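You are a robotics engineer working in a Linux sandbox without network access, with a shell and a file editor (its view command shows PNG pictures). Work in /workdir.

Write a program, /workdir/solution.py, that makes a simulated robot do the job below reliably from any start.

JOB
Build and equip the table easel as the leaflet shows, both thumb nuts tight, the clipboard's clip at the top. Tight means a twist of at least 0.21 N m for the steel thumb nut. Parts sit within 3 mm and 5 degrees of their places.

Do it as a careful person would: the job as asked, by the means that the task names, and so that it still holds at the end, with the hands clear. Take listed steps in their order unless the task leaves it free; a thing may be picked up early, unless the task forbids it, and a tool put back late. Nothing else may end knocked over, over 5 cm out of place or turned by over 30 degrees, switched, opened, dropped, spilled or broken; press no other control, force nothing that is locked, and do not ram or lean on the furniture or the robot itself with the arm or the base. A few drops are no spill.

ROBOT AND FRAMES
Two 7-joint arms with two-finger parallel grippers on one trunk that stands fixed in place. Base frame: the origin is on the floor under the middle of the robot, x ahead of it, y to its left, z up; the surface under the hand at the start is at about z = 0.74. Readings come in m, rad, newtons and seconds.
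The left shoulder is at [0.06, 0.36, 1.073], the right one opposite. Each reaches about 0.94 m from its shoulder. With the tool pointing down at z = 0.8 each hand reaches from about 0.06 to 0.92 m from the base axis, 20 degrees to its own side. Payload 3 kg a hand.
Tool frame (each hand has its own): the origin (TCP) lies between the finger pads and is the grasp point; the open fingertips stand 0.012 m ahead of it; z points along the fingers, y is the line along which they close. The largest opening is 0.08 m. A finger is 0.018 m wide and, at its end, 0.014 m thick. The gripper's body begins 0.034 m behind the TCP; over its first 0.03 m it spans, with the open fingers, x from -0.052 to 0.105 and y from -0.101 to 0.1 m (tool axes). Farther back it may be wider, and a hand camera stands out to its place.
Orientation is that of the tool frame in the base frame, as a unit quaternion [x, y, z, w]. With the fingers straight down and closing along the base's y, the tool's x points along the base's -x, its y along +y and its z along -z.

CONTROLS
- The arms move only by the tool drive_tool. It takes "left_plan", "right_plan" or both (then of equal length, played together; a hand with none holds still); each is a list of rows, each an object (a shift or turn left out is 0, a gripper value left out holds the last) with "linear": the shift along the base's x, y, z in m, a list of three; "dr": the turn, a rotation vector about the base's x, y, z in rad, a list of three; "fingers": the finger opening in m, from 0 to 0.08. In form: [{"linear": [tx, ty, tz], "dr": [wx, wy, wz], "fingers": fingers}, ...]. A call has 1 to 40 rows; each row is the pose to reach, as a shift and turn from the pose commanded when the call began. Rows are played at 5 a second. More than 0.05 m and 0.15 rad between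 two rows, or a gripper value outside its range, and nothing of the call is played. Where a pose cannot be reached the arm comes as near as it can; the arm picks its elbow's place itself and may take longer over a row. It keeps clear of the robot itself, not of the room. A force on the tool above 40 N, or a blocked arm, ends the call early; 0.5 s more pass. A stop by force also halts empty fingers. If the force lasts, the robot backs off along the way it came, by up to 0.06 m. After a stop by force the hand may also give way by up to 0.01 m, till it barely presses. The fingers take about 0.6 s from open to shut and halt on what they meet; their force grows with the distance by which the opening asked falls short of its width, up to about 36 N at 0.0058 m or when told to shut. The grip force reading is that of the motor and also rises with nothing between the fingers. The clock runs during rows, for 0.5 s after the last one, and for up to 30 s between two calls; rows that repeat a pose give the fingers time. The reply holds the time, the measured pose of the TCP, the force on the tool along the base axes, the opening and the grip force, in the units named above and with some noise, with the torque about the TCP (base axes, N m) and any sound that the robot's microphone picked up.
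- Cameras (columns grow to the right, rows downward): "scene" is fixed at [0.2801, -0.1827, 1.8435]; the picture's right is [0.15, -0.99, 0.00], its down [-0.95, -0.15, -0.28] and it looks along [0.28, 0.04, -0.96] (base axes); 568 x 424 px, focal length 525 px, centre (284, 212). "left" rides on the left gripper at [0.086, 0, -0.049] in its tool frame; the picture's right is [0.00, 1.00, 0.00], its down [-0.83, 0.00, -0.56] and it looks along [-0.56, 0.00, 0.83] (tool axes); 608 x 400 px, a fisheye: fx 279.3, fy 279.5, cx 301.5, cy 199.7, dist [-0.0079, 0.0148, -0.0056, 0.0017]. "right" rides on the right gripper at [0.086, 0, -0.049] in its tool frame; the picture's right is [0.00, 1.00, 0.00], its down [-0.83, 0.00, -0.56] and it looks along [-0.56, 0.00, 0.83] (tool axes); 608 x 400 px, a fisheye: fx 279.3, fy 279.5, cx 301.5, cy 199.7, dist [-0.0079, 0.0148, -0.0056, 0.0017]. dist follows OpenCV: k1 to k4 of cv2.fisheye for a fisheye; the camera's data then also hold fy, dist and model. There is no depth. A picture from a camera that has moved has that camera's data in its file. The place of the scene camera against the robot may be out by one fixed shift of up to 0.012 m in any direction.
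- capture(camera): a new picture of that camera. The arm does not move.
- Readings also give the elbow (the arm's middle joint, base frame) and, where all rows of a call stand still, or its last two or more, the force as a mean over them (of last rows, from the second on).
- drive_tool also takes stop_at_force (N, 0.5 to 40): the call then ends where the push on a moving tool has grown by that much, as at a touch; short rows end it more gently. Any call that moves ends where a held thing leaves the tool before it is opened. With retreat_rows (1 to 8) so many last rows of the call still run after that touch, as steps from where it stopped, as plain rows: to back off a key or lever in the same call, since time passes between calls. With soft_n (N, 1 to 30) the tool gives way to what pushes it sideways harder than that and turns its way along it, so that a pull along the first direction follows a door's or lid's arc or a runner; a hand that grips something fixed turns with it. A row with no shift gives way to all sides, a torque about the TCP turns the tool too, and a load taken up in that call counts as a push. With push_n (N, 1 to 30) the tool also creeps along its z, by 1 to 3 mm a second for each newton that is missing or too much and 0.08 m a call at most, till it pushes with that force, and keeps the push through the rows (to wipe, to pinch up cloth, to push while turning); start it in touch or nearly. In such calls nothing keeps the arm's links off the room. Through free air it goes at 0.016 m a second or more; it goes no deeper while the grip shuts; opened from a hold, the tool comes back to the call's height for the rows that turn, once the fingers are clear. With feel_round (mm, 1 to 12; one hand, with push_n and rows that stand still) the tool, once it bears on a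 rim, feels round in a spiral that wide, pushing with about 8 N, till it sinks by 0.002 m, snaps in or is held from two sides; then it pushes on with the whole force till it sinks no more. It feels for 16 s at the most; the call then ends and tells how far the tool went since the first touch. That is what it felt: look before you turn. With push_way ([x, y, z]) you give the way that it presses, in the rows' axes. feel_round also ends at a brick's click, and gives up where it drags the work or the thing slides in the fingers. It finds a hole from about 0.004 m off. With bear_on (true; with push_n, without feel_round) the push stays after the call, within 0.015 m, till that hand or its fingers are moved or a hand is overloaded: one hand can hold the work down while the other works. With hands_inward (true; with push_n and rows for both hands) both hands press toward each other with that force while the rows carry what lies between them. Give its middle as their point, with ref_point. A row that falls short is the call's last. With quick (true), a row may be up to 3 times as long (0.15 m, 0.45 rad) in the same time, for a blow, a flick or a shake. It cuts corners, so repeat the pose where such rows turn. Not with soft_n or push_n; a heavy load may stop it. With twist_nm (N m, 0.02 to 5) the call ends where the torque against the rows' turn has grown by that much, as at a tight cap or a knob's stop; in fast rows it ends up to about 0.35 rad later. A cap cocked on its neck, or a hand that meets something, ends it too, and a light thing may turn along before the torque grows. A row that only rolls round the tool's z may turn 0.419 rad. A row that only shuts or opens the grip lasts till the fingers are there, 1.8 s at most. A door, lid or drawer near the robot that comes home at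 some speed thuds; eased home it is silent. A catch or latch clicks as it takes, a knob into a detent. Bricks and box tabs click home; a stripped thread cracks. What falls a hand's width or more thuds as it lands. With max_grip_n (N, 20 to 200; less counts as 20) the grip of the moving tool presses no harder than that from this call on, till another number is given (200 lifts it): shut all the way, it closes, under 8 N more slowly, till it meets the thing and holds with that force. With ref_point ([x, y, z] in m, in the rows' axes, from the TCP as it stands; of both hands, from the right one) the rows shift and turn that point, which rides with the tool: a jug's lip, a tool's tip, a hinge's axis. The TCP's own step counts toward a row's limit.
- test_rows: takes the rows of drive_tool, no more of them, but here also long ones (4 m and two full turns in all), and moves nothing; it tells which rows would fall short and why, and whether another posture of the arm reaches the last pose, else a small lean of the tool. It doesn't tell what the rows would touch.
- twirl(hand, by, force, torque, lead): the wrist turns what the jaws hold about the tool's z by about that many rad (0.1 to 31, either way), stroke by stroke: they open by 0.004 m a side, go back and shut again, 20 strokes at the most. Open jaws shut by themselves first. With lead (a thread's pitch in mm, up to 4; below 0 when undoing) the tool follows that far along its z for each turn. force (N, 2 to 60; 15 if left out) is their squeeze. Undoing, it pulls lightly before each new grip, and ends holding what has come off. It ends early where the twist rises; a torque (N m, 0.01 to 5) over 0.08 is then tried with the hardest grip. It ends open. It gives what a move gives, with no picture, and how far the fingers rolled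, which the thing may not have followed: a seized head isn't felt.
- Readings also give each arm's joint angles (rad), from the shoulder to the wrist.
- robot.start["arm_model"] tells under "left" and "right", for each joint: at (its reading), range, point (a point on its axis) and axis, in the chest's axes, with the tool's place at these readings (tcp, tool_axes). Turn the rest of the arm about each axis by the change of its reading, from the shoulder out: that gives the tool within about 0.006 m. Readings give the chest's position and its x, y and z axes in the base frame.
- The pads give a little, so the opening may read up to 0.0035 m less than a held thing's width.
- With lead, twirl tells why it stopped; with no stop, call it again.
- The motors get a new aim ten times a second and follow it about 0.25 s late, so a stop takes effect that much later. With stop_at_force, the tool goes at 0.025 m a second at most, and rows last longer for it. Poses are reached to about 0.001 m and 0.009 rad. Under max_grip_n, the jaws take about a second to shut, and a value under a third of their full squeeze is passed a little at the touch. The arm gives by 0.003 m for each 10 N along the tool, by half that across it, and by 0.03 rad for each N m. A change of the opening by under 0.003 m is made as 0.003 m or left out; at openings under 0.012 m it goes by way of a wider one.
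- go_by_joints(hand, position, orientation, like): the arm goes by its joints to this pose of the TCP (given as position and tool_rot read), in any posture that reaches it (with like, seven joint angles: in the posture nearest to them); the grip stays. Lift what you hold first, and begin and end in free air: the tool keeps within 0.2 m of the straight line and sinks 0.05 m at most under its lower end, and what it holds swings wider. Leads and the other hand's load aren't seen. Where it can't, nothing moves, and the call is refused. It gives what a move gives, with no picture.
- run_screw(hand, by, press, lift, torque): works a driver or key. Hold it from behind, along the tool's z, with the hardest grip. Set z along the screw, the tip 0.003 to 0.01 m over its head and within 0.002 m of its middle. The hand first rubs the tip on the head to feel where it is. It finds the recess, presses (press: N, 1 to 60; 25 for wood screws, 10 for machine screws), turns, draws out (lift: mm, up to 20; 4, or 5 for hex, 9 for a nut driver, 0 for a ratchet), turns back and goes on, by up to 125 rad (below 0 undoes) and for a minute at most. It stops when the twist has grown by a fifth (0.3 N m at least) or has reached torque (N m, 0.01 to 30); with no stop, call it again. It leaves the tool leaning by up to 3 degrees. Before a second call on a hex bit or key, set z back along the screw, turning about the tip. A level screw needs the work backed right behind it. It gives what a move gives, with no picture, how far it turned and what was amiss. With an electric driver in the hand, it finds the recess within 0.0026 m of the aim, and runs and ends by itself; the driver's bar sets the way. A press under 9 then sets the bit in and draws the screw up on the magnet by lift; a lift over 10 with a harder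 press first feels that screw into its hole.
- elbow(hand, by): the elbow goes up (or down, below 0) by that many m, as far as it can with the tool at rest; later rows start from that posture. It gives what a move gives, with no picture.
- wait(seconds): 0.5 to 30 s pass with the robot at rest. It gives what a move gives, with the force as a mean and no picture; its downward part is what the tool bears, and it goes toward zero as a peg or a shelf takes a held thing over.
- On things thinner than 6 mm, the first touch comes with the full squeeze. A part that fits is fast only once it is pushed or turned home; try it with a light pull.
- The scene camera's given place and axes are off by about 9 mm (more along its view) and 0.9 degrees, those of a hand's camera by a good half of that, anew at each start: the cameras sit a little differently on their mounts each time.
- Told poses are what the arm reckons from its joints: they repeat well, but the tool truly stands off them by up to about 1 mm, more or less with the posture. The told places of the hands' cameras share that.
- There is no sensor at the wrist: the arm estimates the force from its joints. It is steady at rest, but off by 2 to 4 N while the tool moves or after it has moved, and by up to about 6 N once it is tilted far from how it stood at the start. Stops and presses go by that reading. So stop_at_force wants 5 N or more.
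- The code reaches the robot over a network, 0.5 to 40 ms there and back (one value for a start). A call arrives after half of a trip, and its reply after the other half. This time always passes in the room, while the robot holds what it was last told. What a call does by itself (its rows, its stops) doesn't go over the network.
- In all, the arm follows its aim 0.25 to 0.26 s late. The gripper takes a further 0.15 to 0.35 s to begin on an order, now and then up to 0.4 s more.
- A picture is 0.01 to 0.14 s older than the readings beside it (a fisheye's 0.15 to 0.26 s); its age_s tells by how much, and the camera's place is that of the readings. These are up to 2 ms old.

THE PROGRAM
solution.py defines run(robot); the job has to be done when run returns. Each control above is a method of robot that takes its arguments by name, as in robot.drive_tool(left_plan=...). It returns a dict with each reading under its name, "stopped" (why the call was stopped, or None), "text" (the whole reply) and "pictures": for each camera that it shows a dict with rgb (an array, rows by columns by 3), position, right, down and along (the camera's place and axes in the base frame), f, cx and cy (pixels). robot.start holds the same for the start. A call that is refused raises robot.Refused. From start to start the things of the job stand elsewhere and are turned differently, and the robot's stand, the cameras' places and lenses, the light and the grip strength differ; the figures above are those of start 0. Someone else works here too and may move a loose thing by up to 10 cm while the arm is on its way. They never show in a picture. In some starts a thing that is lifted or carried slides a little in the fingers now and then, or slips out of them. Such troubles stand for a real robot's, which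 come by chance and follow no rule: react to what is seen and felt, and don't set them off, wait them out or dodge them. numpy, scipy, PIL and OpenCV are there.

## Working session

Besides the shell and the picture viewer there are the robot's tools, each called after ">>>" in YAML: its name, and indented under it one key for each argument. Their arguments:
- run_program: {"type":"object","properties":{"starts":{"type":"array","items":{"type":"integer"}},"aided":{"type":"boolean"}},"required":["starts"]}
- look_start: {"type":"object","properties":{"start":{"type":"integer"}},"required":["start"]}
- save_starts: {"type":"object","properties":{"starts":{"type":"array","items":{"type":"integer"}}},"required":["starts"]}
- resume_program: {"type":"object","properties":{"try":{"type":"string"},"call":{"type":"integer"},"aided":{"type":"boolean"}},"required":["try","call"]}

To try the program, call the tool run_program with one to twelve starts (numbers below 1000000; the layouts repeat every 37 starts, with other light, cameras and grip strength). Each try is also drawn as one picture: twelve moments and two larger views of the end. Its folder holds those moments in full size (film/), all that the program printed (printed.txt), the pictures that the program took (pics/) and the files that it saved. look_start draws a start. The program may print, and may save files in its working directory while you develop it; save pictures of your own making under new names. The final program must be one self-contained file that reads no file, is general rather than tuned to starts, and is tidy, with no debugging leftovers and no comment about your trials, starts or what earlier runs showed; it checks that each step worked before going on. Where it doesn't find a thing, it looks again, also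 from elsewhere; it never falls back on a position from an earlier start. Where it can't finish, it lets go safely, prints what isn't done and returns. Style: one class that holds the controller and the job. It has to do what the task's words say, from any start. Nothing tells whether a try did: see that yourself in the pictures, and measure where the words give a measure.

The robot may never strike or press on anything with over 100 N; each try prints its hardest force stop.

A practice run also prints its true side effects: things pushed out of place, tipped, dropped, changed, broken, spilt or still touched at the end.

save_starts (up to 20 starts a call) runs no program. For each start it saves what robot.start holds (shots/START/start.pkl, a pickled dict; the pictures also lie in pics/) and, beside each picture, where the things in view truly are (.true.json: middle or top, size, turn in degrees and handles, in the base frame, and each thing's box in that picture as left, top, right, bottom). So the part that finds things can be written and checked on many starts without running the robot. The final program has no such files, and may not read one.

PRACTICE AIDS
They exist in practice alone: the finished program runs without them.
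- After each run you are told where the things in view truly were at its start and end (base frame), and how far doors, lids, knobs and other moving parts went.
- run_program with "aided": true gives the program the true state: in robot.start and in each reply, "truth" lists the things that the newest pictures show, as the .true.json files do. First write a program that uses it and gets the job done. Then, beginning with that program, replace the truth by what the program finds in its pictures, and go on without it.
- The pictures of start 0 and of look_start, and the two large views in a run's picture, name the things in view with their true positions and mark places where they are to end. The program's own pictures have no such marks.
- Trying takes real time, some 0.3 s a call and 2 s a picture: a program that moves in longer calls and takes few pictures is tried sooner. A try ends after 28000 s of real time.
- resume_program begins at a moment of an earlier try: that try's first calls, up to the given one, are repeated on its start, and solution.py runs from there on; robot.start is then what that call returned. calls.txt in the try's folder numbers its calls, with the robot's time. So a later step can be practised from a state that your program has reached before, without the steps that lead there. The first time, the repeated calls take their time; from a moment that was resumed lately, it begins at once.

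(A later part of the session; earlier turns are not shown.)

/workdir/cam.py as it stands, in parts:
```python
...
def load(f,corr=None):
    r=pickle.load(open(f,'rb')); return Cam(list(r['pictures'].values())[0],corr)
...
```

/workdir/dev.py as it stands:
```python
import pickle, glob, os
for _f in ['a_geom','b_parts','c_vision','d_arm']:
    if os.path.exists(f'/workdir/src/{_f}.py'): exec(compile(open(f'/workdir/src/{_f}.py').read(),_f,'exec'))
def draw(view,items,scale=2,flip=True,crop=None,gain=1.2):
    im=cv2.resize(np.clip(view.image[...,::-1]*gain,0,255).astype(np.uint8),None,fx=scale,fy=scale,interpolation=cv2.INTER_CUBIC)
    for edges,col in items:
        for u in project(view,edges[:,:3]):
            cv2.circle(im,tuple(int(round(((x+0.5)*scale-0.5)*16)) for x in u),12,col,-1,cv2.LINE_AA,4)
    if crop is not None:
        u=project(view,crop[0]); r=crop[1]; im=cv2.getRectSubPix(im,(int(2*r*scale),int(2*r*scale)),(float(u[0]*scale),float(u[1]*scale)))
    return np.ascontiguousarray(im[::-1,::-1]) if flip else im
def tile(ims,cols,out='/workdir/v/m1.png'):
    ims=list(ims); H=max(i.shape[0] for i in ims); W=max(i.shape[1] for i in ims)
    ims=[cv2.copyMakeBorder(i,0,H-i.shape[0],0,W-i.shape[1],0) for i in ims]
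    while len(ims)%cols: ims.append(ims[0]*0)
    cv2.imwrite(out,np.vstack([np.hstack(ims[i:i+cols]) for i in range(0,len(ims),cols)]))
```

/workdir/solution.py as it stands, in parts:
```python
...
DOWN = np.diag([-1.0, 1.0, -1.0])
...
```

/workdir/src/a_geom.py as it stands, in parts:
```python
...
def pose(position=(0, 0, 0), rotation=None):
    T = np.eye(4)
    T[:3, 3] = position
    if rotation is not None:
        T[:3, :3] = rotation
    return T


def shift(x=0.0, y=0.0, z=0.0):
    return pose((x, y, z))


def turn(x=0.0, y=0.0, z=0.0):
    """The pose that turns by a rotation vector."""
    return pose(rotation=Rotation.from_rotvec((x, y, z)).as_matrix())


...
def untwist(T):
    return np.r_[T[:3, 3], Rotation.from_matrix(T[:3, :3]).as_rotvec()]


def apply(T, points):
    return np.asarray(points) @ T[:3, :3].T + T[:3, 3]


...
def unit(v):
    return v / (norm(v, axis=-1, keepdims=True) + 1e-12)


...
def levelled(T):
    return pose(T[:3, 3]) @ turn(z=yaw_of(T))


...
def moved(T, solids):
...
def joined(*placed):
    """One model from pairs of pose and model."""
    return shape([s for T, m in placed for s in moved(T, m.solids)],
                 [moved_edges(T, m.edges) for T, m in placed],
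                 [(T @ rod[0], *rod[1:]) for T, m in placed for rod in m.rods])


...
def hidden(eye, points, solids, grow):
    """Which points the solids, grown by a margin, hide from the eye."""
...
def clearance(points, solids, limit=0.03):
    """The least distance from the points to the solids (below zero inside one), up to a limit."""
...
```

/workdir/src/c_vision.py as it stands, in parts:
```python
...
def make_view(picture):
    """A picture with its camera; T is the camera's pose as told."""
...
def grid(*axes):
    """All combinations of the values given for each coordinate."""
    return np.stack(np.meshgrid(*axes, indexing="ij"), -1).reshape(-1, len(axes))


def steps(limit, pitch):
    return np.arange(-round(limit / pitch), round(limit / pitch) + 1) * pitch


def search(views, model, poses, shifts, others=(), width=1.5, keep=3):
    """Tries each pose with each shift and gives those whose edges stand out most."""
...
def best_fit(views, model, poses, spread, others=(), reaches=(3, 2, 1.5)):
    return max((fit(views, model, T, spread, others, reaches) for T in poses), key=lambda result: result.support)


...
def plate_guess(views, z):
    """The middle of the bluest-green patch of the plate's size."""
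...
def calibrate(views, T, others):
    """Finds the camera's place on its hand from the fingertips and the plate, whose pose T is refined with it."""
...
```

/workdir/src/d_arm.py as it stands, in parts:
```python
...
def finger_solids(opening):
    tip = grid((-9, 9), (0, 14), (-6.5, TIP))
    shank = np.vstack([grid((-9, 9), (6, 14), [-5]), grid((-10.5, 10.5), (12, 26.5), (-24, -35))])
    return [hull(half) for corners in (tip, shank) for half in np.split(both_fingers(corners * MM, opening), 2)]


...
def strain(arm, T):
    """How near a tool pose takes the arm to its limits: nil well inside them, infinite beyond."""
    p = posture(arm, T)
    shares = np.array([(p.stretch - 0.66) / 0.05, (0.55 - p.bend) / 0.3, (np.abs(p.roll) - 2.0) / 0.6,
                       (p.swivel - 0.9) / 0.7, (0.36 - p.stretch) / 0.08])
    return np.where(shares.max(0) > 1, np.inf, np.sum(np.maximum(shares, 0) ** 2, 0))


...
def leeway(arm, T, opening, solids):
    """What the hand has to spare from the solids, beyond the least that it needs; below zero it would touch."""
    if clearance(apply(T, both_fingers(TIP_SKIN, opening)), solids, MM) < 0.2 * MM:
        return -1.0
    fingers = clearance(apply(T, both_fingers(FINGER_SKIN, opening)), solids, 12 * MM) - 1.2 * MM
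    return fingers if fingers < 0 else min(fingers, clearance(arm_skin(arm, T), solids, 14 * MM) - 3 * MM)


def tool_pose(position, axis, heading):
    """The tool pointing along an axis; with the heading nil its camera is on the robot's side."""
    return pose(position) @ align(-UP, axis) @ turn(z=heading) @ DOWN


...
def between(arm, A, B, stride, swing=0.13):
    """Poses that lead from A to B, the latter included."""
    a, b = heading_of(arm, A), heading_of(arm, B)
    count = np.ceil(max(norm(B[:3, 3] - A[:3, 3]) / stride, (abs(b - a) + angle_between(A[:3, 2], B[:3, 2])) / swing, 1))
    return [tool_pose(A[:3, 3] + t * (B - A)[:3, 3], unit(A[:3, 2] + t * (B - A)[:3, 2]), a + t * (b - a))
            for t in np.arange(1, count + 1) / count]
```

```bash
cd /workdir; cat > src/e_control.py <<'E'
# ---------------------------------------------------------------- the robot and its job

class EaselJob:
    """Drives the robot, keeps track of the parts and builds the easel.

    A step that fails raises RuntimeError with the reason.
    """

    def __init__(self, robot):
        self.robot = robot
        start = robot.start
        self.arms = []
        for name, side in (("left", 1), ("right", -1)):
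            shoulder = start["chest position"] + np.array(start["arm_model"][name]["point"][0]) @ start["chest axes"]
            self.arms.append(Record(name=name, side=side, shoulder=shoulder, load=None, parked=False))
        self.note(start)
        for arm in self.arms:
            arm.mount = inv(arm.tool) @ make_view(start["pictures"][arm.name]).T
        self.stand = self.plate = None
        self.things = []

    # ------------------------------------------------------------ moving

    def note(self, reply):
        for arm in self.arms:
            rotation = Rotation.from_quat(reply[arm.name + "_tool_rot"]).as_matrix()
            arm.tool = pose(reply[arm.name + "_position"], rotation)
            arm.opening = reply[arm.name + "_gripper_width"]
            arm.force = np.array(reply[arm.name + "_wrist_force"])
            arm.moment = np.array(reply[arm.name + "_moment"])
            if arm.load:
                arm.load.T = arm.tool @ arm.load.in_hand
        return reply

    def drive(self, arm, poses, fingers=None, **options):
        """Plays the poses as rows.  Gives the reason if the arm was stopped."""
        origin, arm.parked = arm.tool, False
        while poses:
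            rows = []
            for T in poses[:40]:
                rotation = untwist(T @ inv(origin))[3:]
                if norm(rotation) > 2.9:
                    break
                rows.append({"linear": (T - origin)[:3, 3].tolist(), "dr": rotation.tolist()})
            if fingers is not None:
                rows[0]["fingers"] = float(np.clip(fingers, 0, OPEN))
            reply = self.note(self.robot.drive_tool(**{arm.name + "_plan": rows}, **options))
            origin, poses, fingers = poses[len(rows) - 1], poses[len(rows):], None
            if reply["stopped"]:
                return reply["stopped"]
            if any("out of reach" in key for key in reply):
                return "out of reach"
        return None

    def go(self, arm, *goals, stride=0.04, rest=2, **options):
        """Goes through the goals in straight lines and comes to rest."""
        poses, start = [], arm.tool
        for goal in goals:
            poses += between(arm, start, goal, stride) + [goal]
            start = goal
        return self.drive(arm, poses + [start] * (rest - 1), **options)

    def set_fingers(self, arm, opening, **options):
        self.drive(arm, [arm.tool] * 3, opening, **options)

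    def solids(self, *without):
        """All that stands in the way, but for the things named and those in the hands."""
        skip = {id(thing) for thing in (*without, *(arm.load for arm in self.arms))}
        placed = [s for thing in self.things if id(thing) not in skip for s in moved(thing.T, SHAPES[thing.kind].solids)]
        return moved(self.stand, STAND.solids + ROOM) + moved(self.plate, PLATE.solids) + placed

    def gap(self, arm, T, opening, solids):
        """What the hand and its load have to spare at a pose."""
        room = leeway(arm, T, opening, solids)
        if arm.load:
            room = min(room, clearance(apply(T @ arm.load.in_hand, SHAPES[arm.load.kind].edges[:, :3]), solids))
        return room

    def route(self, arm, goal, opening):
        """The corners of a low way to the goal that is free and in reach."""
        solids, start = self.solids(), arm.tool
        need = min(10 * MM, self.gap(arm, start, opening, solids), self.gap(arm, goal, opening, solids)) - 0.5 * MM
        for back in (0, 0.04, 0.1, 0.2):
            for level in min(start[2, 3], goal[2, 3]) + np.array([0, 0.015, 0.03, 0.05, 0.075, 0.1, 0.14, 0.2]):
                A, B = (shift(z=max(0, level - T[2, 3])) @ T for T in (start, goal))
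                way = between(arm, A, B, 15 * MM, 0.1)
                corners = [A, B]
                if back:
                    middle = way[len(way) // 2]
                    corners.insert(1, pose(unit(arm.shoulder - middle[:3, 3]) * (back, back, 0)) @ middle)
                    way = between(arm, A, corners[1], 15 * MM, 0.1) + between(arm, corners[1], B, 15 * MM, 0.1)
                near_end = [min(norm((T - end)[:3, 3]) + 0.1 * norm(untwist(T @ inv(end))[3:]) for end in (start, goal)) for T in way]
                if np.all(np.isfinite(strain(arm, np.array(way))[np.array(near_end) > 0.02])) and all(
                        self.gap(arm, T, opening, solids) >= min(10 * MM, need + 0.3 * d) for T, d in zip(way, near_end)):
                    return [T for T in corners if min(norm(T - start), norm(T - goal)) > 1e-6] + [goal]
        raise RuntimeError(f"the {arm.name} hand has no free way")

    def travel(self, arm, goal, fingers=None, stride=0.04):
        """Takes a hand to a pose round all that is known, once the other hand is out of its way."""
        for other in self.arms:
            if other is not arm and not other.parked:
                self.park(other)
        self.follow(arm, goal, fingers, stride)

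    def follow(self, arm, goal, fingers=None, stride=0.04):
        corners = self.route(arm, goal, arm.opening if fingers is None else max(fingers, arm.opening))
        stopped = self.go(arm, *corners, stride=stride, rest=3, fingers=fingers)
        if stopped:
            raise RuntimeError(f"the {arm.name} hand didn't arrive: {stopped}")

    def park(self, arm):
        self.follow(arm, tool_pose((0.44, 0.52 * arm.side, 1.0), -UP, 0))
        arm.parked = True

    # ------------------------------------------------------------ looking

    def look(self, arm):
        view = make_view(self.robot.capture(camera=arm.name)["pictures"][arm.name])
        view.tool, view.T = arm.tool, arm.tool @ arm.mount
        view.blinds = moved(arm.tool, finger_solids(arm.opening) + [PALM])
        return view

    def viewpoint(self, arms, target, distance, steep=0.7, unlike=()):
        """An arm and a pose from which its camera sees the target, from above rather, and not along the ways given."""
        solids, options = self.solids(), []
        for arm in arms:
            ray = arm.mount[:3, 2] + 0.15 * arm.mount[:3, 1]
            turns = np.array([turn(z=heading) @ turn(y=lean) @ DOWN for heading, lean in grid(np.arange(0, 360, 30), steps(36, 12)) * DEG])
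            ways = turns[:, :3, :3] @ unit(ray)
            turns[:, :3, 3] = target - distance * ways - turns[:, :3, :3] @ arm.mount[:3, 3]
            cost = 2 * strain(arm, turns) + steep * np.arccos(-ways[:, 2].clip(-1, 1)) + np.arccos(-turns[:, 2, 2].clip(-1, 1))
            cost += 0.05 * norm(turns - arm.tool, axis=(1, 2)) + 0.3 * arm.parked
            cost += sum(4 * np.maximum(0.7 - norm(ways - way, axis=1), 0) for way in unlike)
            options += [(c, arm, T) for c, T in zip(cost, turns) if np.isfinite(c)]
        for _, arm, T in sorted(options, key=lambda option: option[0]):
            blocked = hidden((T @ arm.mount)[:3, 3], target[None], [s for s in solids if clearance(target[None], [s]) > 3 * MM], 0)
            if not blocked[0] and self.gap(arm, T, OPEN, solids) > 8 * MM:
                return arm, T
        return None

    def look_at(self, target, distance, arms=None, **wishes):
        """A new view of the target; it comes from farther away if need be."""
        for extra in (0, 0.05, 0.12, 0.2):
            found = self.viewpoint(arms or self.arms, np.asarray(target), distance + extra, **wishes)
            if found:
                arm, T = found
                self.travel(arm, T, None if arm.load else OPEN)
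                return self.look(arm)
        raise RuntimeError("a place is out of the cameras' reach")

    def find_kit(self):
        """Finds the plate from above, then the cameras' true places on the hands."""
        kit = joined((np.eye(4), PLATE), *((T, SHAPES[kind]) for kind, T in RACKED))
        racked = kit.solids[len(PLATE.solids):]
        for x, y in ((0.46, 0.2), (0.54, 0.3), (0.42, 0.14)):
            views = []
            for arm in self.arms:
                self.go(arm, tool_pose((x, y * arm.side, 1.06), -UP, -0.25 * arm.side), rest=3, fingers=OPEN)
            for arm in self.arms:
                views.append(self.look(arm))
                self.find_fingertips(arm, views[-1])
            guess = plate_guess(views, 0.765)
            poses = search(views, kit, [guess @ turn(z=a) for a in steps(12, 1.5) * DEG], grid(*[steps(0.06, 0.005)] * 2, [0]), width=2)
            found = best_fit(views, kit, poses, (15, 15, 10, 0.3, 0.3, 2), reaches=(6, 4, 3, 2))
            if found.support > 0.45:
                break
        else:
            raise RuntimeError("the kit wasn't found")
        self.stand = self.plate = levelled(found.T)
        self.things = [Record(kind=kind, T=self.stand @ T, seat=None) for kind, T in RACKED]
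        results = []
        for arm, view in zip(self.arms, views):
            target = apply(self.plate, (-0.02, 0.04 * arm.side - 0.04, 0))
            shown = [view]
            for _ in range(2):
                shown.append(self.look_at(target, 0.24, [arm], unlike=[v.T[:3, 2] for v in shown[1:]]))
            results.append(calibrate(shown, self.plate, moved(self.plate, racked)))
            if results[-1].support < 0.6:
                raise RuntimeError(f"the {arm.name} camera couldn't be calibrated")
            arm.mount = results[-1].mount
        self.stand = self.plate = levelled((results[0].T + results[1].T) / 2)
        self.things = [Record(kind=kind, T=self.stand @ T, seat=None) for kind, T in RACKED]

    def find_fingertips(self, arm, view):
        """Shifts the camera on its mount so that the fingertips are where it sees them."""
        bare = Record(**{**vars(view), "blinds": []})
        poses = search([bare], FINGERTIPS, [arm.tool], grid(*[steps(0.015, 0.001)] * 3), width=2)
        found = best_fit([bare], FINGERTIPS, poses, (3, 3, 3, 0.01, 0.01, 0.5))
        if found.support > 0.6:
            arm.mount = inv(found.T) @ view.T
            view.T = arm.tool @ arm.mount
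E
cat > devfoot.py <<'E'

# ================================================================ DEV
import pickle, time, os, traceback
np.set_printoptions(precision=2, suppress=True, linewidth=200)
class Recorder:
    def __init__(s, robot, n=0):
        s._r=robot; s.start=robot.start; s.Refused=robot.Refused; s.n=n; s.f=open('log.pkl','wb'); pickle.dump(('start',{},robot.start),s.f); s.last=robot.start
    def __getattr__(s, name):
        def call(**kw):
            s.n+=1
            r=getattr(s._r,name)(**kw); pickle.dump((name,kw,r),s.f); s.f.flush()
            if 'time_s' in r and name!='capture': s.last=r
            if r.get('stopped') or any('out of reach' in k for k in r): print(f'   [{s.n}] {name} stopped:',(r.get('stopped') or 'REACH')[:110])
            return r
        return call
def mm(T): return np.r_[T[:3,3]*1000, untwist(T)[3:]/DEG].round(2)
E
cat > build.py <<'E'
import sys,glob
src='\n\n'.join(open(f).read().rstrip()+'\n' for f in sorted(glob.glob('/workdir/src/*.py')))
for f in sys.argv[1:]: src+=open(f).read()
open('/workdir/solution.py','w').write(src); compile(src,'solution.py','exec'); print(src.count('\n'),'lines')
E
cat > x_survey.py <<'E'
def run(robot):
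    R=Recorder(robot); j=EaselJob(R); m0=[a.mount for a in j.arms]
    t=time.process_time()
    j.find_kit()
    le=[t for t in robot.start['truth'] if 'ledge' in t['name']]
    print('K',mm(j.plate), 'truth', le and np.array(le[0]['centre'])*1000-[105,277,8], [mm(inv(m)@a.mount) for m,a in zip(m0,j.arms)], time.process_time()-t)
    views=[]
    for k,(x,y) in enumerate([(-120,-200),(-160,0),(-150,200),(-140,400),(20,277),(120,420),(30,-230),(-150,-350)]):
        arm=j.arms[0 if y>=100 else 1]
        views.append(j.look_at(apply(j.stand,(x*MM,y*MM,-.016)),0.26,[arm]))
        print(arm.name,mm(arm.tool@DOWN),R.last[arm.name+'_joint angles'])
    for v in views: v.image=None
    pickle.dump((j.stand,views),open('views.pkl','wb'))
    print(time.process_time()-t)
E
python build.py devfoot.py x_survey.py
```

```text
883 lines
```

>>> run_program:
  starts: [1]
  aided: true

```text
start 1: the program ran to its end; ended at 63 s after 33 calls; force stops 0; side effects: none; picture: runs/009_start1/film.png
truly, at the start (base frame, m): black clamp bar middle [0.695, 0.2, 0.765], turned -90.0 degrees; lipped easel ledge middle [0.88, 0.2, 0.773], turned -90.0 degrees; easel cheek middle [0.69, -0.435, 0.802], turned 180.0 degrees; easel slat middle [0.755, 0.2, 0.764], turned -90.0 degrees; red stop peg middle [0.637, -0.247, 0.763], turned -17.0 degrees; nylon washer middle [0.619, -0.023, 0.751], turned -160.0 degrees; blue water cup middle [0.552, 0.284, 0.769], turned 15.0 degrees; easel cheek middle [0.62, -0.435, 0.802], turned 180.0 degrees; easel slat middle [0.816, 0.2, 0.764], turned -90.0 degrees; red stop peg middle [0.729, -0.34, 0.763], turned -101.0 degrees; nylon washer middle [0.728, 0.181, 0.751], turned 136.0 degrees; yellow water cup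 middle [0.629, 0.211, 0.772], turned -5.0 degrees; green low-tack tape middle [0.615, 0.11, 0.758], turned -90.0 degrees; sketch clipboard middle [0.82, -0.435, 0.771], turned -90.0 degrees; steel thumb nut middle [0.605, -0.085, 0.757], turned -90.0 degrees; steel thumb nut middle [0.555, -0.221, 0.75], turned -60.0 degrees
truly, at the end (base frame, m): black clamp bar middle [0.695, 0.2, 0.765], turned -90.0 degrees; lipped easel ledge middle [0.88, 0.2, 0.773], turned -90.0 degrees; easel cheek middle [0.69, -0.435, 0.802], turned 180.0 degrees; easel slat middle [0.755, 0.2, 0.764], turned -90.0 degrees; red stop peg middle [0.637, -0.247, 0.763], turned -17.0 degrees; nylon washer middle [0.619, -0.023, 0.751], turned -160.0 degrees; blue water cup middle [0.552, 0.284, 0.769], turned 15.0 degrees; easel cheek middle [0.62, -0.435, 0.802], turned 180.0 degrees; easel slat middle [0.816, 0.2, 0.764], turned -90.0 degrees; red stop peg middle [0.729, -0.34, 0.763], turned -101.0 degrees; nylon washer middle [0.728, 0.181, 0.751], turned 136.0 degrees; yellow water cup middle [0.629, 0.211, 0.772], turned -5.0 degrees; green low-tack tape middle [0.615, 0.11, 0.758], turned -90.0 degrees; sketch clipboard middle [0.82, -0.435, 0.771], turned -90.0 degrees; steel thumb nut middle [0.605, -0.085, 0.757], turned -90.0 degrees; steel thumb nut middle [0.555, -0.221, 0.75], turned -60.0 degrees
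K [775.28 -76.64 763.83   0.     0.     0.04] truth [775. -77. 765.] [array([ -0.78,   4.85, -13.93,  -0.28,   0.57,  -0.25]), array([-0.21,  1.19,  2.78,  0.19,  0.46, -0.36])] 2.737629953
right [ 657.2  -369.5   893.3    -0.13    0.13   89.84] [-0.304, 0.4, 0.298, 2.039, -0.178, 0.726, -1.464]
right [ 617.6  -169.    892.8    -0.13    0.13   89.84] [-0.038, 0.393, 0.377, 2.066, -0.22, 0.721, -1.087]
left [536.7  122.   876.     0.11  -0.11  -0.11] [-0.031, 0.302, 0.483, 2.281, -0.25, 0.606, 0.637]
left [546.3  321.7  876.5    0.23   0.23   0.  ] [-0.311, 0.178, 0.377, 2.438, -0.131, 0.546, 0.173]
left [706.9  198.9  876.2   -0.11   0.11   0.23] [-0.094, 0.63, 0.382, 1.737, -0.3, 0.834, 0.428]
left [806.3  342.4  876.3    0.     0.11   0.23] [-0.195, 0.873, 0.312, 1.29, -0.278, 1.023, 0.161]
right [ 712.7  -308.4   893.1     0.      0.11    0.11] [-0.119, 0.543, 0.218, 1.792, -0.154, 0.824, 0.175]
right [ 674.2 -506.1  893.2    0.     0.   120. ] [-0.74, 0.541, 0.548, 1.888, -0.379, 0.815, -2.086]
3.7264693720000004
```

```bash
cd /workdir; sed -i 's/grid(\*\[steps(0.015, 0.001)\] \* 3), width=2/grid(*[steps(0.021, 0.0015)] * 3), width=2/' src/e_control.py; sed -i "s/^        print(arm.name.*$//" x_survey.py; python build.py devfoot.py x_survey.py
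```

```text
883 lines
```

>>> run_program:
  starts: [3,9,11,13,15,16,17,21,25,31]
  aided: true

```text
start 3: the program ran to its end; ended at 59 s after 32 calls; force stops 0; side effects: none; picture: runs/010_start3/film.png
truly, at the start (base frame, m): black clamp bar middle [0.695, 0.3, 0.765], turned -90.0 degrees; lipped easel ledge middle [0.88, 0.3, 0.773], turned -90.0 degrees; easel cheek middle [0.69, -0.335, 0.802], turned -180.0 degrees; easel slat middle [0.755, 0.3, 0.764], turned -90.0 degrees; red stop peg middle [0.72, -0.26, 0.763], turned 26.0 degrees; nylon washer middle [0.783, 0.277, 0.751], turned 139.0 degrees; blue water cup middle [0.581, 0.399, 0.772], turned 157.0 degrees; easel cheek middle [0.62, -0.335, 0.802], turned -180.0 degrees; easel slat middle [0.816, 0.3, 0.764], turned -90.0 degrees; red stop peg middle [0.579, -0.279, 0.763], turned 70.0 degrees; nylon washer middle [0.583, 0.162, 0.751], turned 99.0 degrees; yellow water cup middle [0.615, 0.302, 0.772], turned -90.0 degrees; green low-tack tape middle [0.641, 0.217, 0.758], turned -84.0 degrees; sketch clipboard middle [0.82, -0.335, 0.771], turned -90.0 degrees; steel thumb nut middle [0.605, 0.015, 0.757], turned -90.0 degrees; steel thumb nut middle [0.572, -0.035, 0.757], turned -80.0 degrees
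truly, at the end (base frame, m): black clamp bar middle [0.695, 0.3, 0.765], turned -90.0 degrees; lipped easel ledge middle [0.88, 0.3, 0.773], turned -90.0 degrees; easel cheek middle [0.69, -0.335, 0.802], turned -180.0 degrees; easel slat middle [0.755, 0.3, 0.764], turned -90.0 degrees; red stop peg middle [0.72, -0.26, 0.763], turned 26.0 degrees; nylon washer middle [0.783, 0.277, 0.751], turned 139.0 degrees; blue water cup middle [0.581, 0.399, 0.772], turned 157.0 degrees; easel cheek middle [0.62, -0.335, 0.802], turned -180.0 degrees; easel slat middle [0.816, 0.3, 0.764], turned -90.0 degrees; red stop peg middle [0.579, -0.279, 0.763], turned 70.0 degrees; nylon washer middle [0.583, 0.162, 0.751], turned 99.0 degrees; yellow water cup middle [0.615, 0.302, 0.772], turned -90.0 degrees; green low-tack tape middle [0.641, 0.217, 0.758], turned -84.0 degrees; sketch clipboard middle [0.82, -0.335, 0.771], turned -90.0 degrees; steel thumb nut middle [0.605, 0.015, 0.757], turned -90.0 degrees; steel thumb nut middle [0.572, -0.035, 0.757], turned -80.0 degrees
K [775.1   22.76 763.22   0.     0.     0.16] truth [775.  23. 765.] [array([-0.2 , -0.77, -0.45,  0.27,  0.04,  0.1 ]), array([-2.05,  1.27, -0.79,  0.09,  0.67, -0.11])] 2.823853535
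3.7992170520000004

start 9: the program ran to its end; ended at 56 s after 32 calls; force stops 0; side effects: none; picture: runs/010_start9/film.png
truly, at the start (base frame, m): black clamp bar middle [0.595, 0.2, 0.765], turned -90.0 degrees; lipped easel ledge middle [0.78, 0.2, 0.773], turned -90.0 degrees; easel cheek middle [0.59, -0.435, 0.802], turned 180.0 degrees; easel slat middle [0.655, 0.2, 0.764], turned -90.0 degrees; red stop peg middle [0.5, -0.22, 0.768], turned -90.0 degrees; nylon washer middle [0.515, 0.029, 0.751], turned 0.0 degrees; blue water cup middle [0.525, 0.319, 0.772], turned 5.0 degrees; easel cheek middle [0.52, -0.435, 0.802], turned 180.0 degrees; easel slat middle [0.716, 0.2, 0.764], turned -90.0 degrees; red stop peg middle [0.704, -0.315, 0.763], turned -163.0 degrees; nylon washer middle [0.494, -0.041, 0.751], turned -36.0 degrees; yellow water cup middle [0.515, 0.202, 0.772], turned -90.0 degrees; green low-tack tape middle [0.509, 0.096, 0.758], turned 43.0 degrees; sketch clipboard middle [0.72, -0.435, 0.771], turned -90.0 degrees; steel thumb nut middle [0.505, -0.085, 0.757], turned -90.0 degrees; steel thumb nut middle [0.449, -0.155, 0.753], turned -51.0 degrees
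truly, at the end (base frame, m): black clamp bar middle [0.595, 0.2, 0.765], turned -90.0 degrees; lipped easel ledge middle [0.78, 0.2, 0.773], turned -90.0 degrees; easel cheek middle [0.59, -0.435, 0.802], turned 180.0 degrees; easel slat middle [0.655, 0.2, 0.764], turned -90.0 degrees; red stop peg middle [0.5, -0.22, 0.768], turned -90.0 degrees; nylon washer middle [0.515, 0.029, 0.751], turned 0.0 degrees; blue water cup middle [0.525, 0.319, 0.772], turned 5.0 degrees; easel cheek middle [0.52, -0.435, 0.802], turned 180.0 degrees; easel slat middle [0.716, 0.2, 0.764], turned -90.0 degrees; red stop peg middle [0.704, -0.315, 0.763], turned -163.0 degrees; nylon washer middle [0.494, -0.041, 0.751], turned -36.0 degrees; yellow water cup middle [0.515, 0.202, 0.772], turned -90.0 degrees; green low-tack tape middle [0.509, 0.096, 0.758], turned 43.0 degrees; sketch clipboard middle [0.72, -0.435, 0.771], turned -90.0 degrees; steel thumb nut middle [0.505, -0.085, 0.757], turned -90.0 degrees; steel thumb nut middle [0.449, -0.155, 0.753], turned -51.0 degrees
K [675.15 -77.65 764.16   0.     0.    -0.03] truth [675. -77. 765.] [array([-2.13, -4.26,  1.39,  0.28,  0.04, -0.37]), array([-1.43,  0.69,  3.62, -0.3 ,  0.08,  0.04])] 2.788858398
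3.71719697

start 11: the program ran to its end; ended at 57 s after 32 calls; force stops 0; side effects: none; picture: runs/010_start11/film.png
truly, at the start (base frame, m): black clamp bar middle [0.645, 0.3, 0.765], turned -90.0 degrees; lipped easel ledge middle [0.83, 0.3, 0.773], turned -90.0 degrees; easel cheek middle [0.64, -0.335, 0.802], turned 180.0 degrees; easel slat middle [0.705, 0.3, 0.764], turned -90.0 degrees; red stop peg middle [0.613, -0.276, 0.763], turned -104.0 degrees; nylon washer middle [0.731, 0.319, 0.751], turned -10.0 degrees; blue water cup middle [0.502, 0.404, 0.769], turned 47.0 degrees; easel cheek middle [0.57, -0.335, 0.802], turned 180.0 degrees; easel slat middle [0.766, 0.3, 0.764], turned -90.0 degrees; red stop peg middle [0.568, -0.159, 0.768], turned -36.0 degrees; nylon washer middle [0.617, 0.185, 0.751], turned -3.0 degrees; yellow water cup middle [0.565, 0.302, 0.772], turned -90.0 degrees; green low-tack tape middle [0.565, 0.21, 0.758], turned -90.0 degrees; sketch clipboard middle [0.77, -0.335, 0.771], turned -90.0 degrees; steel thumb nut middle [0.533, 0.0, 0.757], turned -146.0 degrees; steel thumb nut middle [0.555, -0.047, 0.757], turned -90.0 degrees
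truly, at the end (base frame, m): black clamp bar middle [0.645, 0.3, 0.765], turned -90.0 degrees; lipped easel ledge middle [0.83, 0.3, 0.773], turned -90.0 degrees; easel cheek middle [0.64, -0.335, 0.802], turned 180.0 degrees; easel slat middle [0.705, 0.3, 0.764], turned -90.0 degrees; red stop peg middle [0.613, -0.276, 0.763], turned -104.0 degrees; nylon washer middle [0.731, 0.319, 0.751], turned -10.0 degrees; blue water cup middle [0.502, 0.404, 0.769], turned 47.0 degrees; easel cheek middle [0.57, -0.335, 0.802], turned 180.0 degrees; easel slat middle [0.766, 0.3, 0.764], turned -90.0 degrees; red stop peg middle [0.568, -0.159, 0.768], turned -36.0 degrees; nylon washer middle [0.617, 0.185, 0.751], turned -3.0 degrees; yellow water cup middle [0.565, 0.302, 0.772], turned -90.0 degrees; green low-tack tape middle [0.565, 0.21, 0.758], turned -90.0 degrees; sketch clipboard middle [0.77, -0.335, 0.771], turned -90.0 degrees; steel thumb nut middle [0.533, 0.0, 0.757], turned -146.0 degrees; steel thumb nut middle [0.555, -0.047, 0.757], turned -90.0 degrees
K [725.44  23.18 764.24   0.     0.     0.03] truth [725.  23. 765.] [array([-1.63, -1.64, -4.14,  0.1 ,  0.16, -0.71]), array([-0.85,  4.02, -4.94,  0.24,  0.5 , -0.16])] 2.658625116
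3.618087542

start 13: the program ran to its end; ended at 57 s after 32 calls; force stops 0; side effects: none; picture: runs/010_start13/film.png
truly, at the start (base frame, m): black clamp bar middle [0.595, 0.2, 0.765], turned -90.0 degrees; lipped easel ledge middle [0.78, 0.2, 0.773], turned -90.0 degrees; easel cheek middle [0.59, -0.435, 0.802], turned -180.0 degrees; easel slat middle [0.655, 0.2, 0.764], turned -90.0 degrees; red stop peg middle [0.524, -0.274, 0.763], turned -16.0 degrees; nylon washer middle [0.505, 0.03, 0.751], turned -90.0 degrees; blue water cup middle [0.481, 0.349, 0.769], turned -59.0 degrees; easel cheek middle [0.52, -0.435, 0.802], turned -180.0 degrees; easel slat middle [0.716, 0.2, 0.764], turned -90.0 degrees; red stop peg middle [0.48, -0.359, 0.763], turned 80.0 degrees; nylon washer middle [0.587, 0.09, 0.751], turned -69.0 degrees; yellow water cup middle [0.491, 0.204, 0.772], turned 167.0 degrees; green low-tack tape middle [0.515, 0.11, 0.758], turned -90.0 degrees; sketch clipboard middle [0.72, -0.435, 0.771], turned -90.0 degrees; steel thumb nut middle [0.487, -0.07, 0.757], turned -152.0 degrees; steel thumb nut middle [0.455, -0.206, 0.75], turned -47.0 degrees
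truly, at the end (base frame, m): black clamp bar middle [0.595, 0.2, 0.765], turned -90.0 degrees; lipped easel ledge middle [0.78, 0.2, 0.773], turned -90.0 degrees; easel cheek middle [0.59, -0.435, 0.802], turned -180.0 degrees; easel slat middle [0.655, 0.2, 0.764], turned -90.0 degrees; red stop peg middle [0.524, -0.274, 0.763], turned -16.0 degrees; nylon washer middle [0.505, 0.03, 0.751], turned -90.0 degrees; blue water cup middle [0.481, 0.349, 0.769], turned -59.0 degrees; easel cheek middle [0.52, -0.435, 0.802], turned -180.0 degrees; easel slat middle [0.716, 0.2, 0.764], turned -90.0 degrees; red stop peg middle [0.48, -0.359, 0.763], turned 80.0 degrees; nylon washer middle [0.587, 0.09, 0.751], turned -69.0 degrees; yellow water cup middle [0.491, 0.204, 0.772], turned 167.0 degrees; green low-tack tape middle [0.515, 0.11, 0.758], turned -90.0 degrees; sketch clipboard middle [0.72, -0.435, 0.771], turned -90.0 degrees; steel thumb nut middle [0.487, -0.07, 0.757], turned -152.0 degrees; steel thumb nut middle [0.455, -0.206, 0.75], turned -47.0 degrees
K [675.38 -76.99 764.03   0.     0.     0.04] truth [675. -77. 765.] [array([-2.11,  3.64,  0.6 ,  0.01, -0.48,  0.1 ]), array([-0.79, -3.44, -2.9 , -0.04, -0.08,  0.19])] 2.919996393
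3.8595516749999996

start 15: the program ran to its end; ended at 63 s after 33 calls; force stops 0; side effects: none; picture: runs/010_start15/film.png
truly, at the start (base frame, m): black clamp bar middle [0.645, 0.1, 0.765], turned -90.0 degrees; lipped easel ledge middle [0.83, 0.1, 0.773], turned -90.0 degrees; easel cheek middle [0.64, -0.535, 0.802], turned -180.0 degrees; easel slat middle [0.705, 0.1, 0.764], turned -90.0 degrees; red stop peg middle [0.551, -0.402, 0.763], turned 19.0 degrees; nylon washer middle [0.551, -0.084, 0.751], turned 75.0 degrees; blue water cup middle [0.538, 0.204, 0.772], turned -114.0 degrees; easel cheek middle [0.57, -0.535, 0.802], turned -180.0 degrees; easel slat middle [0.766, 0.1, 0.764], turned -90.0 degrees; red stop peg middle [0.617, -0.403, 0.763], turned 128.0 degrees; nylon washer middle [0.618, 0.109, 0.751], turned -6.0 degrees; yellow water cup middle [0.536, 0.11, 0.772], turned -99.0 degrees; green low-tack tape middle [0.557, 0.035, 0.758], turned 5.0 degrees; sketch clipboard middle [0.77, -0.535, 0.771], turned -90.0 degrees; steel thumb nut middle [0.552, -0.201, 0.757], turned -178.0 degrees; steel thumb nut middle [0.5, -0.271, 0.753], turned -100.0 degrees
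truly, at the end (base frame, m): black clamp bar middle [0.645, 0.1, 0.765], turned -90.0 degrees; lipped easel ledge middle [0.83, 0.1, 0.773], turned -90.0 degrees; easel cheek middle [0.64, -0.535, 0.802], turned -180.0 degrees; easel slat middle [0.705, 0.1, 0.764], turned -90.0 degrees; red stop peg middle [0.551, -0.402, 0.763], turned 19.0 degrees; nylon washer middle [0.551, -0.084, 0.751], turned 75.0 degrees; blue water cup middle [0.538, 0.204, 0.772], turned -114.0 degrees; easel cheek middle [0.57, -0.535, 0.802], turned -180.0 degrees; easel slat middle [0.766, 0.1, 0.764], turned -90.0 degrees; red stop peg middle [0.617, -0.403, 0.763], turned 128.0 degrees; nylon washer middle [0.618, 0.109, 0.751], turned -6.0 degrees; yellow water cup middle [0.536, 0.11, 0.772], turned -99.0 degrees; green low-tack tape middle [0.557, 0.035, 0.758], turned 5.0 degrees; sketch clipboard middle [0.77, -0.535, 0.771], turned -90.0 degrees; steel thumb nut middle [0.552, -0.201, 0.757], turned -178.0 degrees; steel thumb nut middle [0.5, -0.271, 0.753], turned -100.0 degrees
K [ 724.85 -177.3   764.17    0.      0.     -0.01] truth [ 725. -177.  765.] [array([ 1.36,  0.68,  2.78, -0.06, -0.05,  0.16]), array([-3.  ,  3.34,  8.23,  0.29, -0.43,  0.3 ])] 2.737365086
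3.6728162350000004

start 16: the program ran to its end; ended at 57 s after 32 calls; force stops 0; side effects: none; picture: runs/010_start16/film.png
truly, at the start (base frame, m): black clamp bar middle [0.645, 0.2, 0.765], turned -90.0 degrees; lipped easel ledge middle [0.83, 0.2, 0.773], turned -90.0 degrees; easel cheek middle [0.64, -0.435, 0.802], turned -180.0 degrees; easel slat middle [0.705, 0.2, 0.764], turned -90.0 degrees; red stop peg middle [0.628, -0.299, 0.763], turned 135.0 degrees; nylon washer middle [0.555, 0.03, 0.751], turned -90.0 degrees; blue water cup middle [0.566, 0.349, 0.769], turned -52.0 degrees; easel cheek middle [0.57, -0.435, 0.802], turned -180.0 degrees; easel slat middle [0.766, 0.2, 0.764], turned -90.0 degrees; red stop peg middle [0.584, -0.247, 0.756], turned -91.0 degrees; nylon washer middle [0.555, -0.025, 0.751], turned -90.0 degrees; yellow water cup middle [0.565, 0.202, 0.772], turned -90.0 degrees; green low-tack tape middle [0.572, 0.1, 0.758], turned -43.0 degrees; sketch clipboard middle [0.77, -0.435, 0.771], turned -90.0 degrees; steel thumb nut middle [0.539, -0.085, 0.757], turned 159.0 degrees; steel thumb nut middle [0.504, -0.132, 0.751], turned -18.0 degrees
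truly, at the end (base frame, m): black clamp bar middle [0.645, 0.2, 0.765], turned -90.0 degrees; lipped easel ledge middle [0.83, 0.2, 0.773], turned -90.0 degrees; easel cheek middle [0.64, -0.435, 0.802], turned -180.0 degrees; easel slat middle [0.705, 0.2, 0.764], turned -90.0 degrees; red stop peg middle [0.628, -0.299, 0.763], turned 135.0 degrees; nylon washer middle [0.555, 0.03, 0.751], turned -90.0 degrees; blue water cup middle [0.566, 0.349, 0.769], turned -52.0 degrees; easel cheek middle [0.57, -0.435, 0.802], turned -180.0 degrees; easel slat middle [0.766, 0.2, 0.764], turned -90.0 degrees; red stop peg middle [0.584, -0.247, 0.756], turned -91.0 degrees; nylon washer middle [0.555, -0.025, 0.751], turned -90.0 degrees; yellow water cup middle [0.565, 0.202, 0.772], turned -90.0 degrees; green low-tack tape middle [0.572, 0.1, 0.758], turned -43.0 degrees; sketch clipboard middle [0.77, -0.435, 0.771], turned -90.0 degrees; steel thumb nut middle [0.539, -0.085, 0.757], turned 159.0 degrees; steel thumb nut middle [0.504, -0.132, 0.751], turned -18.0 degrees
K [725.65 -76.55 764.58   0.     0.     0.  ] truth [725. -77. 765.] [array([ 0.16, -3.03, -7.43, -0.05,  0.35, -0.25]), array([-2.28, -1.53,  2.86, -0.11,  0.28,  0.57])] 2.7855846509999997
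3.6218206320000004

start 17: the program ran to its end; ended at 57 s after 32 calls; force stops 0; side effects: none; picture: runs/010_start17/film.png
truly, at the start (base frame, m): black clamp bar middle [0.595, 0.25, 0.765], turned -90.0 degrees; lipped easel ledge middle [0.78, 0.25, 0.773], turned -90.0 degrees; easel cheek middle [0.59, -0.385, 0.802], turned -180.0 degrees; easel slat middle [0.655, 0.25, 0.764], turned -90.0 degrees; red stop peg middle [0.474, -0.35, 0.763], turned 13.0 degrees; nylon washer middle [0.522, 0.098, 0.751], turned -177.0 degrees; blue water cup middle [0.594, 0.382, 0.772], turned 162.0 degrees; easel cheek middle [0.52, -0.385, 0.802], turned -180.0 degrees; easel slat middle [0.716, 0.25, 0.764], turned -90.0 degrees; red stop peg middle [0.505, -0.253, 0.763], turned 58.0 degrees; nylon washer middle [0.519, -0.079, 0.751], turned -87.0 degrees; yellow water cup middle [0.489, 0.273, 0.772], turned 80.0 degrees; green low-tack tape middle [0.489, 0.173, 0.758], turned -145.0 degrees; sketch clipboard middle [0.72, -0.385, 0.771], turned -90.0 degrees; steel thumb nut middle [0.501, -0.023, 0.757], turned 125.0 degrees; steel thumb nut middle [0.457, -0.143, 0.752], turned -143.0 degrees
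truly, at the end (base frame, m): black clamp bar middle [0.595, 0.25, 0.765], turned -90.0 degrees; lipped easel ledge middle [0.78, 0.25, 0.773], turned -90.0 degrees; easel cheek middle [0.59, -0.385, 0.802], turned -180.0 degrees; easel slat middle [0.655, 0.25, 0.764], turned -90.0 degrees; red stop peg middle [0.474, -0.35, 0.763], turned 13.0 degrees; nylon washer middle [0.522, 0.098, 0.751], turned -177.0 degrees; blue water cup middle [0.594, 0.382, 0.772], turned 162.0 degrees; easel cheek middle [0.52, -0.385, 0.802], turned -180.0 degrees; easel slat middle [0.716, 0.25, 0.764], turned -90.0 degrees; red stop peg middle [0.505, -0.253, 0.763], turned 58.0 degrees; nylon washer middle [0.519, -0.079, 0.751], turned -87.0 degrees; yellow water cup middle [0.489, 0.273, 0.772], turned 80.0 degrees; green low-tack tape middle [0.489, 0.173, 0.758], turned -145.0 degrees; sketch clipboard middle [0.72, -0.385, 0.771], turned -90.0 degrees; steel thumb nut middle [0.501, -0.023, 0.757], turned 125.0 degrees; steel thumb nut middle [0.457, -0.143, 0.752], turned -143.0 degrees
K [675.24 -26.9  763.77   0.     0.     0.04] truth [675. -27. 765.] [array([ 0.14,  0.03, -2.18,  0.15,  0.06, -0.12]), array([-1.12,  0.29, 13.08, -0.25,  0.16,  0.11])] 2.554022849
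3.461396237

start 21: the program ran to its end; ended at 63 s after 33 calls; force stops 0; side effects: none; picture: runs/010_start21/film.png
truly, at the start (base frame, m): black clamp bar middle [0.745, 0.3, 0.765], turned -90.0 degrees; lipped easel ledge middle [0.93, 0.3, 0.773], turned -90.0 degrees; easel cheek middle [0.74, -0.335, 0.802], turned -180.0 degrees; easel slat middle [0.805, 0.3, 0.764], turned -90.0 degrees; red stop peg middle [0.676, -0.16, 0.763], turned 125.0 degrees; nylon washer middle [0.64, 0.113, 0.751], turned -31.0 degrees; blue water cup middle [0.628, 0.412, 0.772], turned 131.0 degrees; easel cheek middle [0.67, -0.335, 0.802], turned -180.0 degrees; easel slat middle [0.866, 0.3, 0.764], turned -90.0 degrees; red stop peg middle [0.773, -0.242, 0.763], turned 11.0 degrees; nylon washer middle [0.655, 0.075, 0.751], turned -90.0 degrees; yellow water cup middle [0.65, 0.311, 0.772], turned 102.0 degrees; green low-tack tape middle [0.651, 0.201, 0.758], turned -111.0 degrees; sketch clipboard middle [0.87, -0.335, 0.771], turned -90.0 degrees; steel thumb nut middle [0.655, 0.015, 0.757], turned -90.0 degrees; steel thumb nut middle [0.616, -0.117, 0.757], turned -154.0 degrees
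truly, at the end (base frame, m): black clamp bar middle [0.745, 0.3, 0.765], turned -90.0 degrees; lipped easel ledge middle [0.93, 0.3, 0.773], turned -90.0 degrees; easel cheek middle [0.74, -0.335, 0.802], turned -180.0 degrees; easel slat middle [0.805, 0.3, 0.764], turned -90.0 degrees; red stop peg middle [0.676, -0.16, 0.763], turned 125.0 degrees; nylon washer middle [0.64, 0.113, 0.751], turned -31.0 degrees; blue water cup middle [0.628, 0.412, 0.772], turned 131.0 degrees; easel cheek middle [0.67, -0.335, 0.802], turned -180.0 degrees; easel slat middle [0.866, 0.3, 0.764], turned -90.0 degrees; red stop peg middle [0.773, -0.242, 0.763], turned 11.0 degrees; nylon washer middle [0.655, 0.075, 0.751], turned -90.0 degrees; yellow water cup middle [0.65, 0.311, 0.772], turned 102.0 degrees; green low-tack tape middle [0.651, 0.201, 0.758], turned -111.0 degrees; sketch clipboard middle [0.87, -0.335, 0.771], turned -90.0 degrees; steel thumb nut middle [0.655, 0.015, 0.757], turned -90.0 degrees; steel thumb nut middle [0.616, -0.117, 0.757], turned -154.0 degrees
K [825.55  23.19 763.92   0.     0.    -0.02] truth [825.  23. 765.] [array([-0.89, -3.06, -1.73,  0.4 ,  0.45,  0.04]), array([-2.89, -2.72,  2.7 , -0.06,  0.1 ,  0.4 ])] 2.76583256
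3.7091990760000004

start 25: the program ran to its end; ended at 58 s after 32 calls; force stops 0; side effects: none; picture: runs/010_start25/film.png
truly, at the start (base frame, m): black clamp bar middle [0.745, 0.15, 0.765], turned -90.0 degrees; lipped easel ledge middle [0.93, 0.15, 0.773], turned -90.0 degrees; easel cheek middle [0.74, -0.485, 0.802], turned -180.0 degrees; easel slat middle [0.805, 0.15, 0.764], turned -90.0 degrees; red stop peg middle [0.817, -0.367, 0.763], turned -114.0 degrees; nylon washer middle [0.767, 0.069, 0.751], turned -178.0 degrees; blue water cup middle [0.628, 0.276, 0.772], turned 75.0 degrees; easel cheek middle [0.67, -0.485, 0.802], turned -180.0 degrees; easel slat middle [0.866, 0.15, 0.764], turned -90.0 degrees; red stop peg middle [0.636, -0.372, 0.763], turned 24.0 degrees; nylon washer middle [0.672, -0.044, 0.751], turned 53.0 degrees; yellow water cup middle [0.662, 0.178, 0.772], turned -104.0 degrees; green low-tack tape middle [0.665, 0.06, 0.758], turned -90.0 degrees; sketch clipboard middle [0.87, -0.485, 0.771], turned -90.0 degrees; steel thumb nut middle [0.655, -0.135, 0.757], turned -90.0 degrees; steel thumb nut middle [0.607, -0.18, 0.752], turned 105.0 degrees
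truly, at the end (base frame, m): black clamp bar middle [0.745, 0.15, 0.765], turned -90.0 degrees; lipped easel ledge middle [0.93, 0.15, 0.773], turned -90.0 degrees; easel cheek middle [0.74, -0.485, 0.802], turned -180.0 degrees; easel slat middle [0.805, 0.15, 0.764], turned -90.0 degrees; red stop peg middle [0.817, -0.367, 0.763], turned -114.0 degrees; nylon washer middle [0.767, 0.069, 0.751], turned -178.0 degrees; blue water cup middle [0.628, 0.276, 0.772], turned 75.0 degrees; easel cheek middle [0.67, -0.485, 0.802], turned -180.0 degrees; easel slat middle [0.866, 0.15, 0.764], turned -90.0 degrees; red stop peg middle [0.636, -0.372, 0.763], turned 24.0 degrees; nylon washer middle [0.672, -0.044, 0.751], turned 53.0 degrees; yellow water cup middle [0.662, 0.178, 0.772], turned -104.0 degrees; green low-tack tape middle [0.665, 0.06, 0.758], turned -90.0 degrees; sketch clipboard middle [0.87, -0.485, 0.771], turned -90.0 degrees; steel thumb nut middle [0.655, -0.135, 0.757], turned -90.0 degrees; steel thumb nut middle [0.607, -0.18, 0.752], turned 105.0 degrees
K [ 826.03 -127.41  764.21    0.      0.     -0.04] truth [ 825. -127.  765.] [array([-3.37, -0.96,  6.5 ,  0.29,  0.27, -0.02]), array([ 3.21,  1.23, -3.41, -0.58,  0.39, -0.2 ])] 2.574751472
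3.541906029

start 31: the program ran to its end; ended at 56 s after 32 calls; force stops 0; side effects: none; picture: runs/010_start31/film.png
truly, at the start (base frame, m): black clamp bar middle [0.595, 0.15, 0.765], turned -90.0 degrees; lipped easel ledge middle [0.78, 0.15, 0.773], turned -90.0 degrees; easel cheek middle [0.59, -0.485, 0.802], turned -180.0 degrees; easel slat middle [0.655, 0.15, 0.764], turned -90.0 degrees; red stop peg middle [0.477, -0.364, 0.763], turned -16.0 degrees; nylon washer middle [0.54, 0.188, 0.751], turned -179.0 degrees; blue water cup middle [0.531, 0.263, 0.772], turned -7.0 degrees; easel cheek middle [0.52, -0.485, 0.802], turned -180.0 degrees; easel slat middle [0.716, 0.15, 0.764], turned -90.0 degrees; red stop peg middle [0.628, -0.377, 0.763], turned -180.0 degrees; nylon washer middle [0.617, 0.024, 0.751], turned -179.0 degrees; yellow water cup middle [0.856, 0.201, 0.763], turned 136.0 degrees; green low-tack tape middle [0.507, 0.122, 0.758], turned 10.0 degrees; sketch clipboard middle [0.72, -0.485, 0.771], turned -90.0 degrees; steel thumb nut middle [0.521, -0.093, 0.757], turned -34.0 degrees; steel thumb nut middle [0.494, -0.232, 0.757], turned 125.0 degrees
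truly, at the end (base frame, m): black clamp bar middle [0.595, 0.15, 0.765], turned -90.0 degrees; lipped easel ledge middle [0.78, 0.15, 0.773], turned -90.0 degrees; easel cheek middle [0.59, -0.485, 0.802], turned -180.0 degrees; easel slat middle [0.655, 0.15, 0.764], turned -90.0 degrees; red stop peg middle [0.477, -0.364, 0.763], turned -16.0 degrees; nylon washer middle [0.54, 0.188, 0.751], turned -179.0 degrees; blue water cup middle [0.531, 0.263, 0.772], turned -7.0 degrees; easel cheek middle [0.52, -0.485, 0.802], turned -180.0 degrees; easel slat middle [0.716, 0.15, 0.764], turned -90.0 degrees; red stop peg middle [0.628, -0.377, 0.763], turned -180.0 degrees; nylon washer middle [0.617, 0.024, 0.751], turned -179.0 degrees; yellow water cup middle [0.856, 0.201, 0.763], turned 136.0 degrees; green low-tack tape middle [0.507, 0.122, 0.758], turned 10.0 degrees; sketch clipboard middle [0.72, -0.485, 0.771], turned -90.0 degrees; steel thumb nut middle [0.521, -0.093, 0.757], turned -34.0 degrees; steel thumb nut middle [0.494, -0.232, 0.757], turned 125.0 degrees
K [ 675.09 -126.98  763.81    0.      0.     -0.02] truth [ 675. -127.  765.] [array([-3.74, -3.11,  5.61,  0.39, -0.17,  0.43]), array([-0.16, -0.41,  0.4 , -0.26,  0.25, -0.08])] 2.865329643
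3.6545643279999998
```

```bash
ls /workdir/runs; du -sh /workdir/runs; df -h /workdir | tail -1
```

```text
003_start0
004_start0
005_start1
006_start1
007_start0
008_start0
009_start1
010_start11
010_start13
010_start15
010_start16
010_start17
010_start21
010_start25
010_start3
010_start31
010_start9
369M	/workdir/runs
/dev/vda        252G  1.9G   80G   3% /
```

```bash
cd /workdir; cat >> dev.py <<'E'
def readlog(folder):
    out=[]
    with open(f'{folder}/log.pkl','rb') as f:
        while True:
            try: out.append(pickle.load(f))
            except EOFError: return out
def survey(folder):
    stand,views=pickle.load(open(f'{folder}/views.pkl','rb'))
    caps=[r for n,kw,r in readlog(folder) if n=='capture'][-len(views):]
    for v,r in zip(views,caps): v.image=make_view(list(r['pictures'].values())[0]).image; v.hand=list(r['pictures'])[0]
    return stand,views
np.set_printoptions(precision=2,suppress=True,linewidth=200)
def mm(T): return np.r_[T[:3,3]*1000, untwist(T)[3:]/DEG].round(2)
E
cat > t2.py <<'E'
from dev import *
ims=[]
for f,ks in (('009_start1',(0,1,2,3,4)),('010_start9',(0,1)),('010_start16',(0,1)),('010_start17',(1,)),('010_start25',(1,4))):
    st,vs=survey('runs/'+f)
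    ims+=[draw(vs[k],[],1,gain=1) for k in ks]
tile(ims,3)
E
python t2.py
```

```text
(no output)
```

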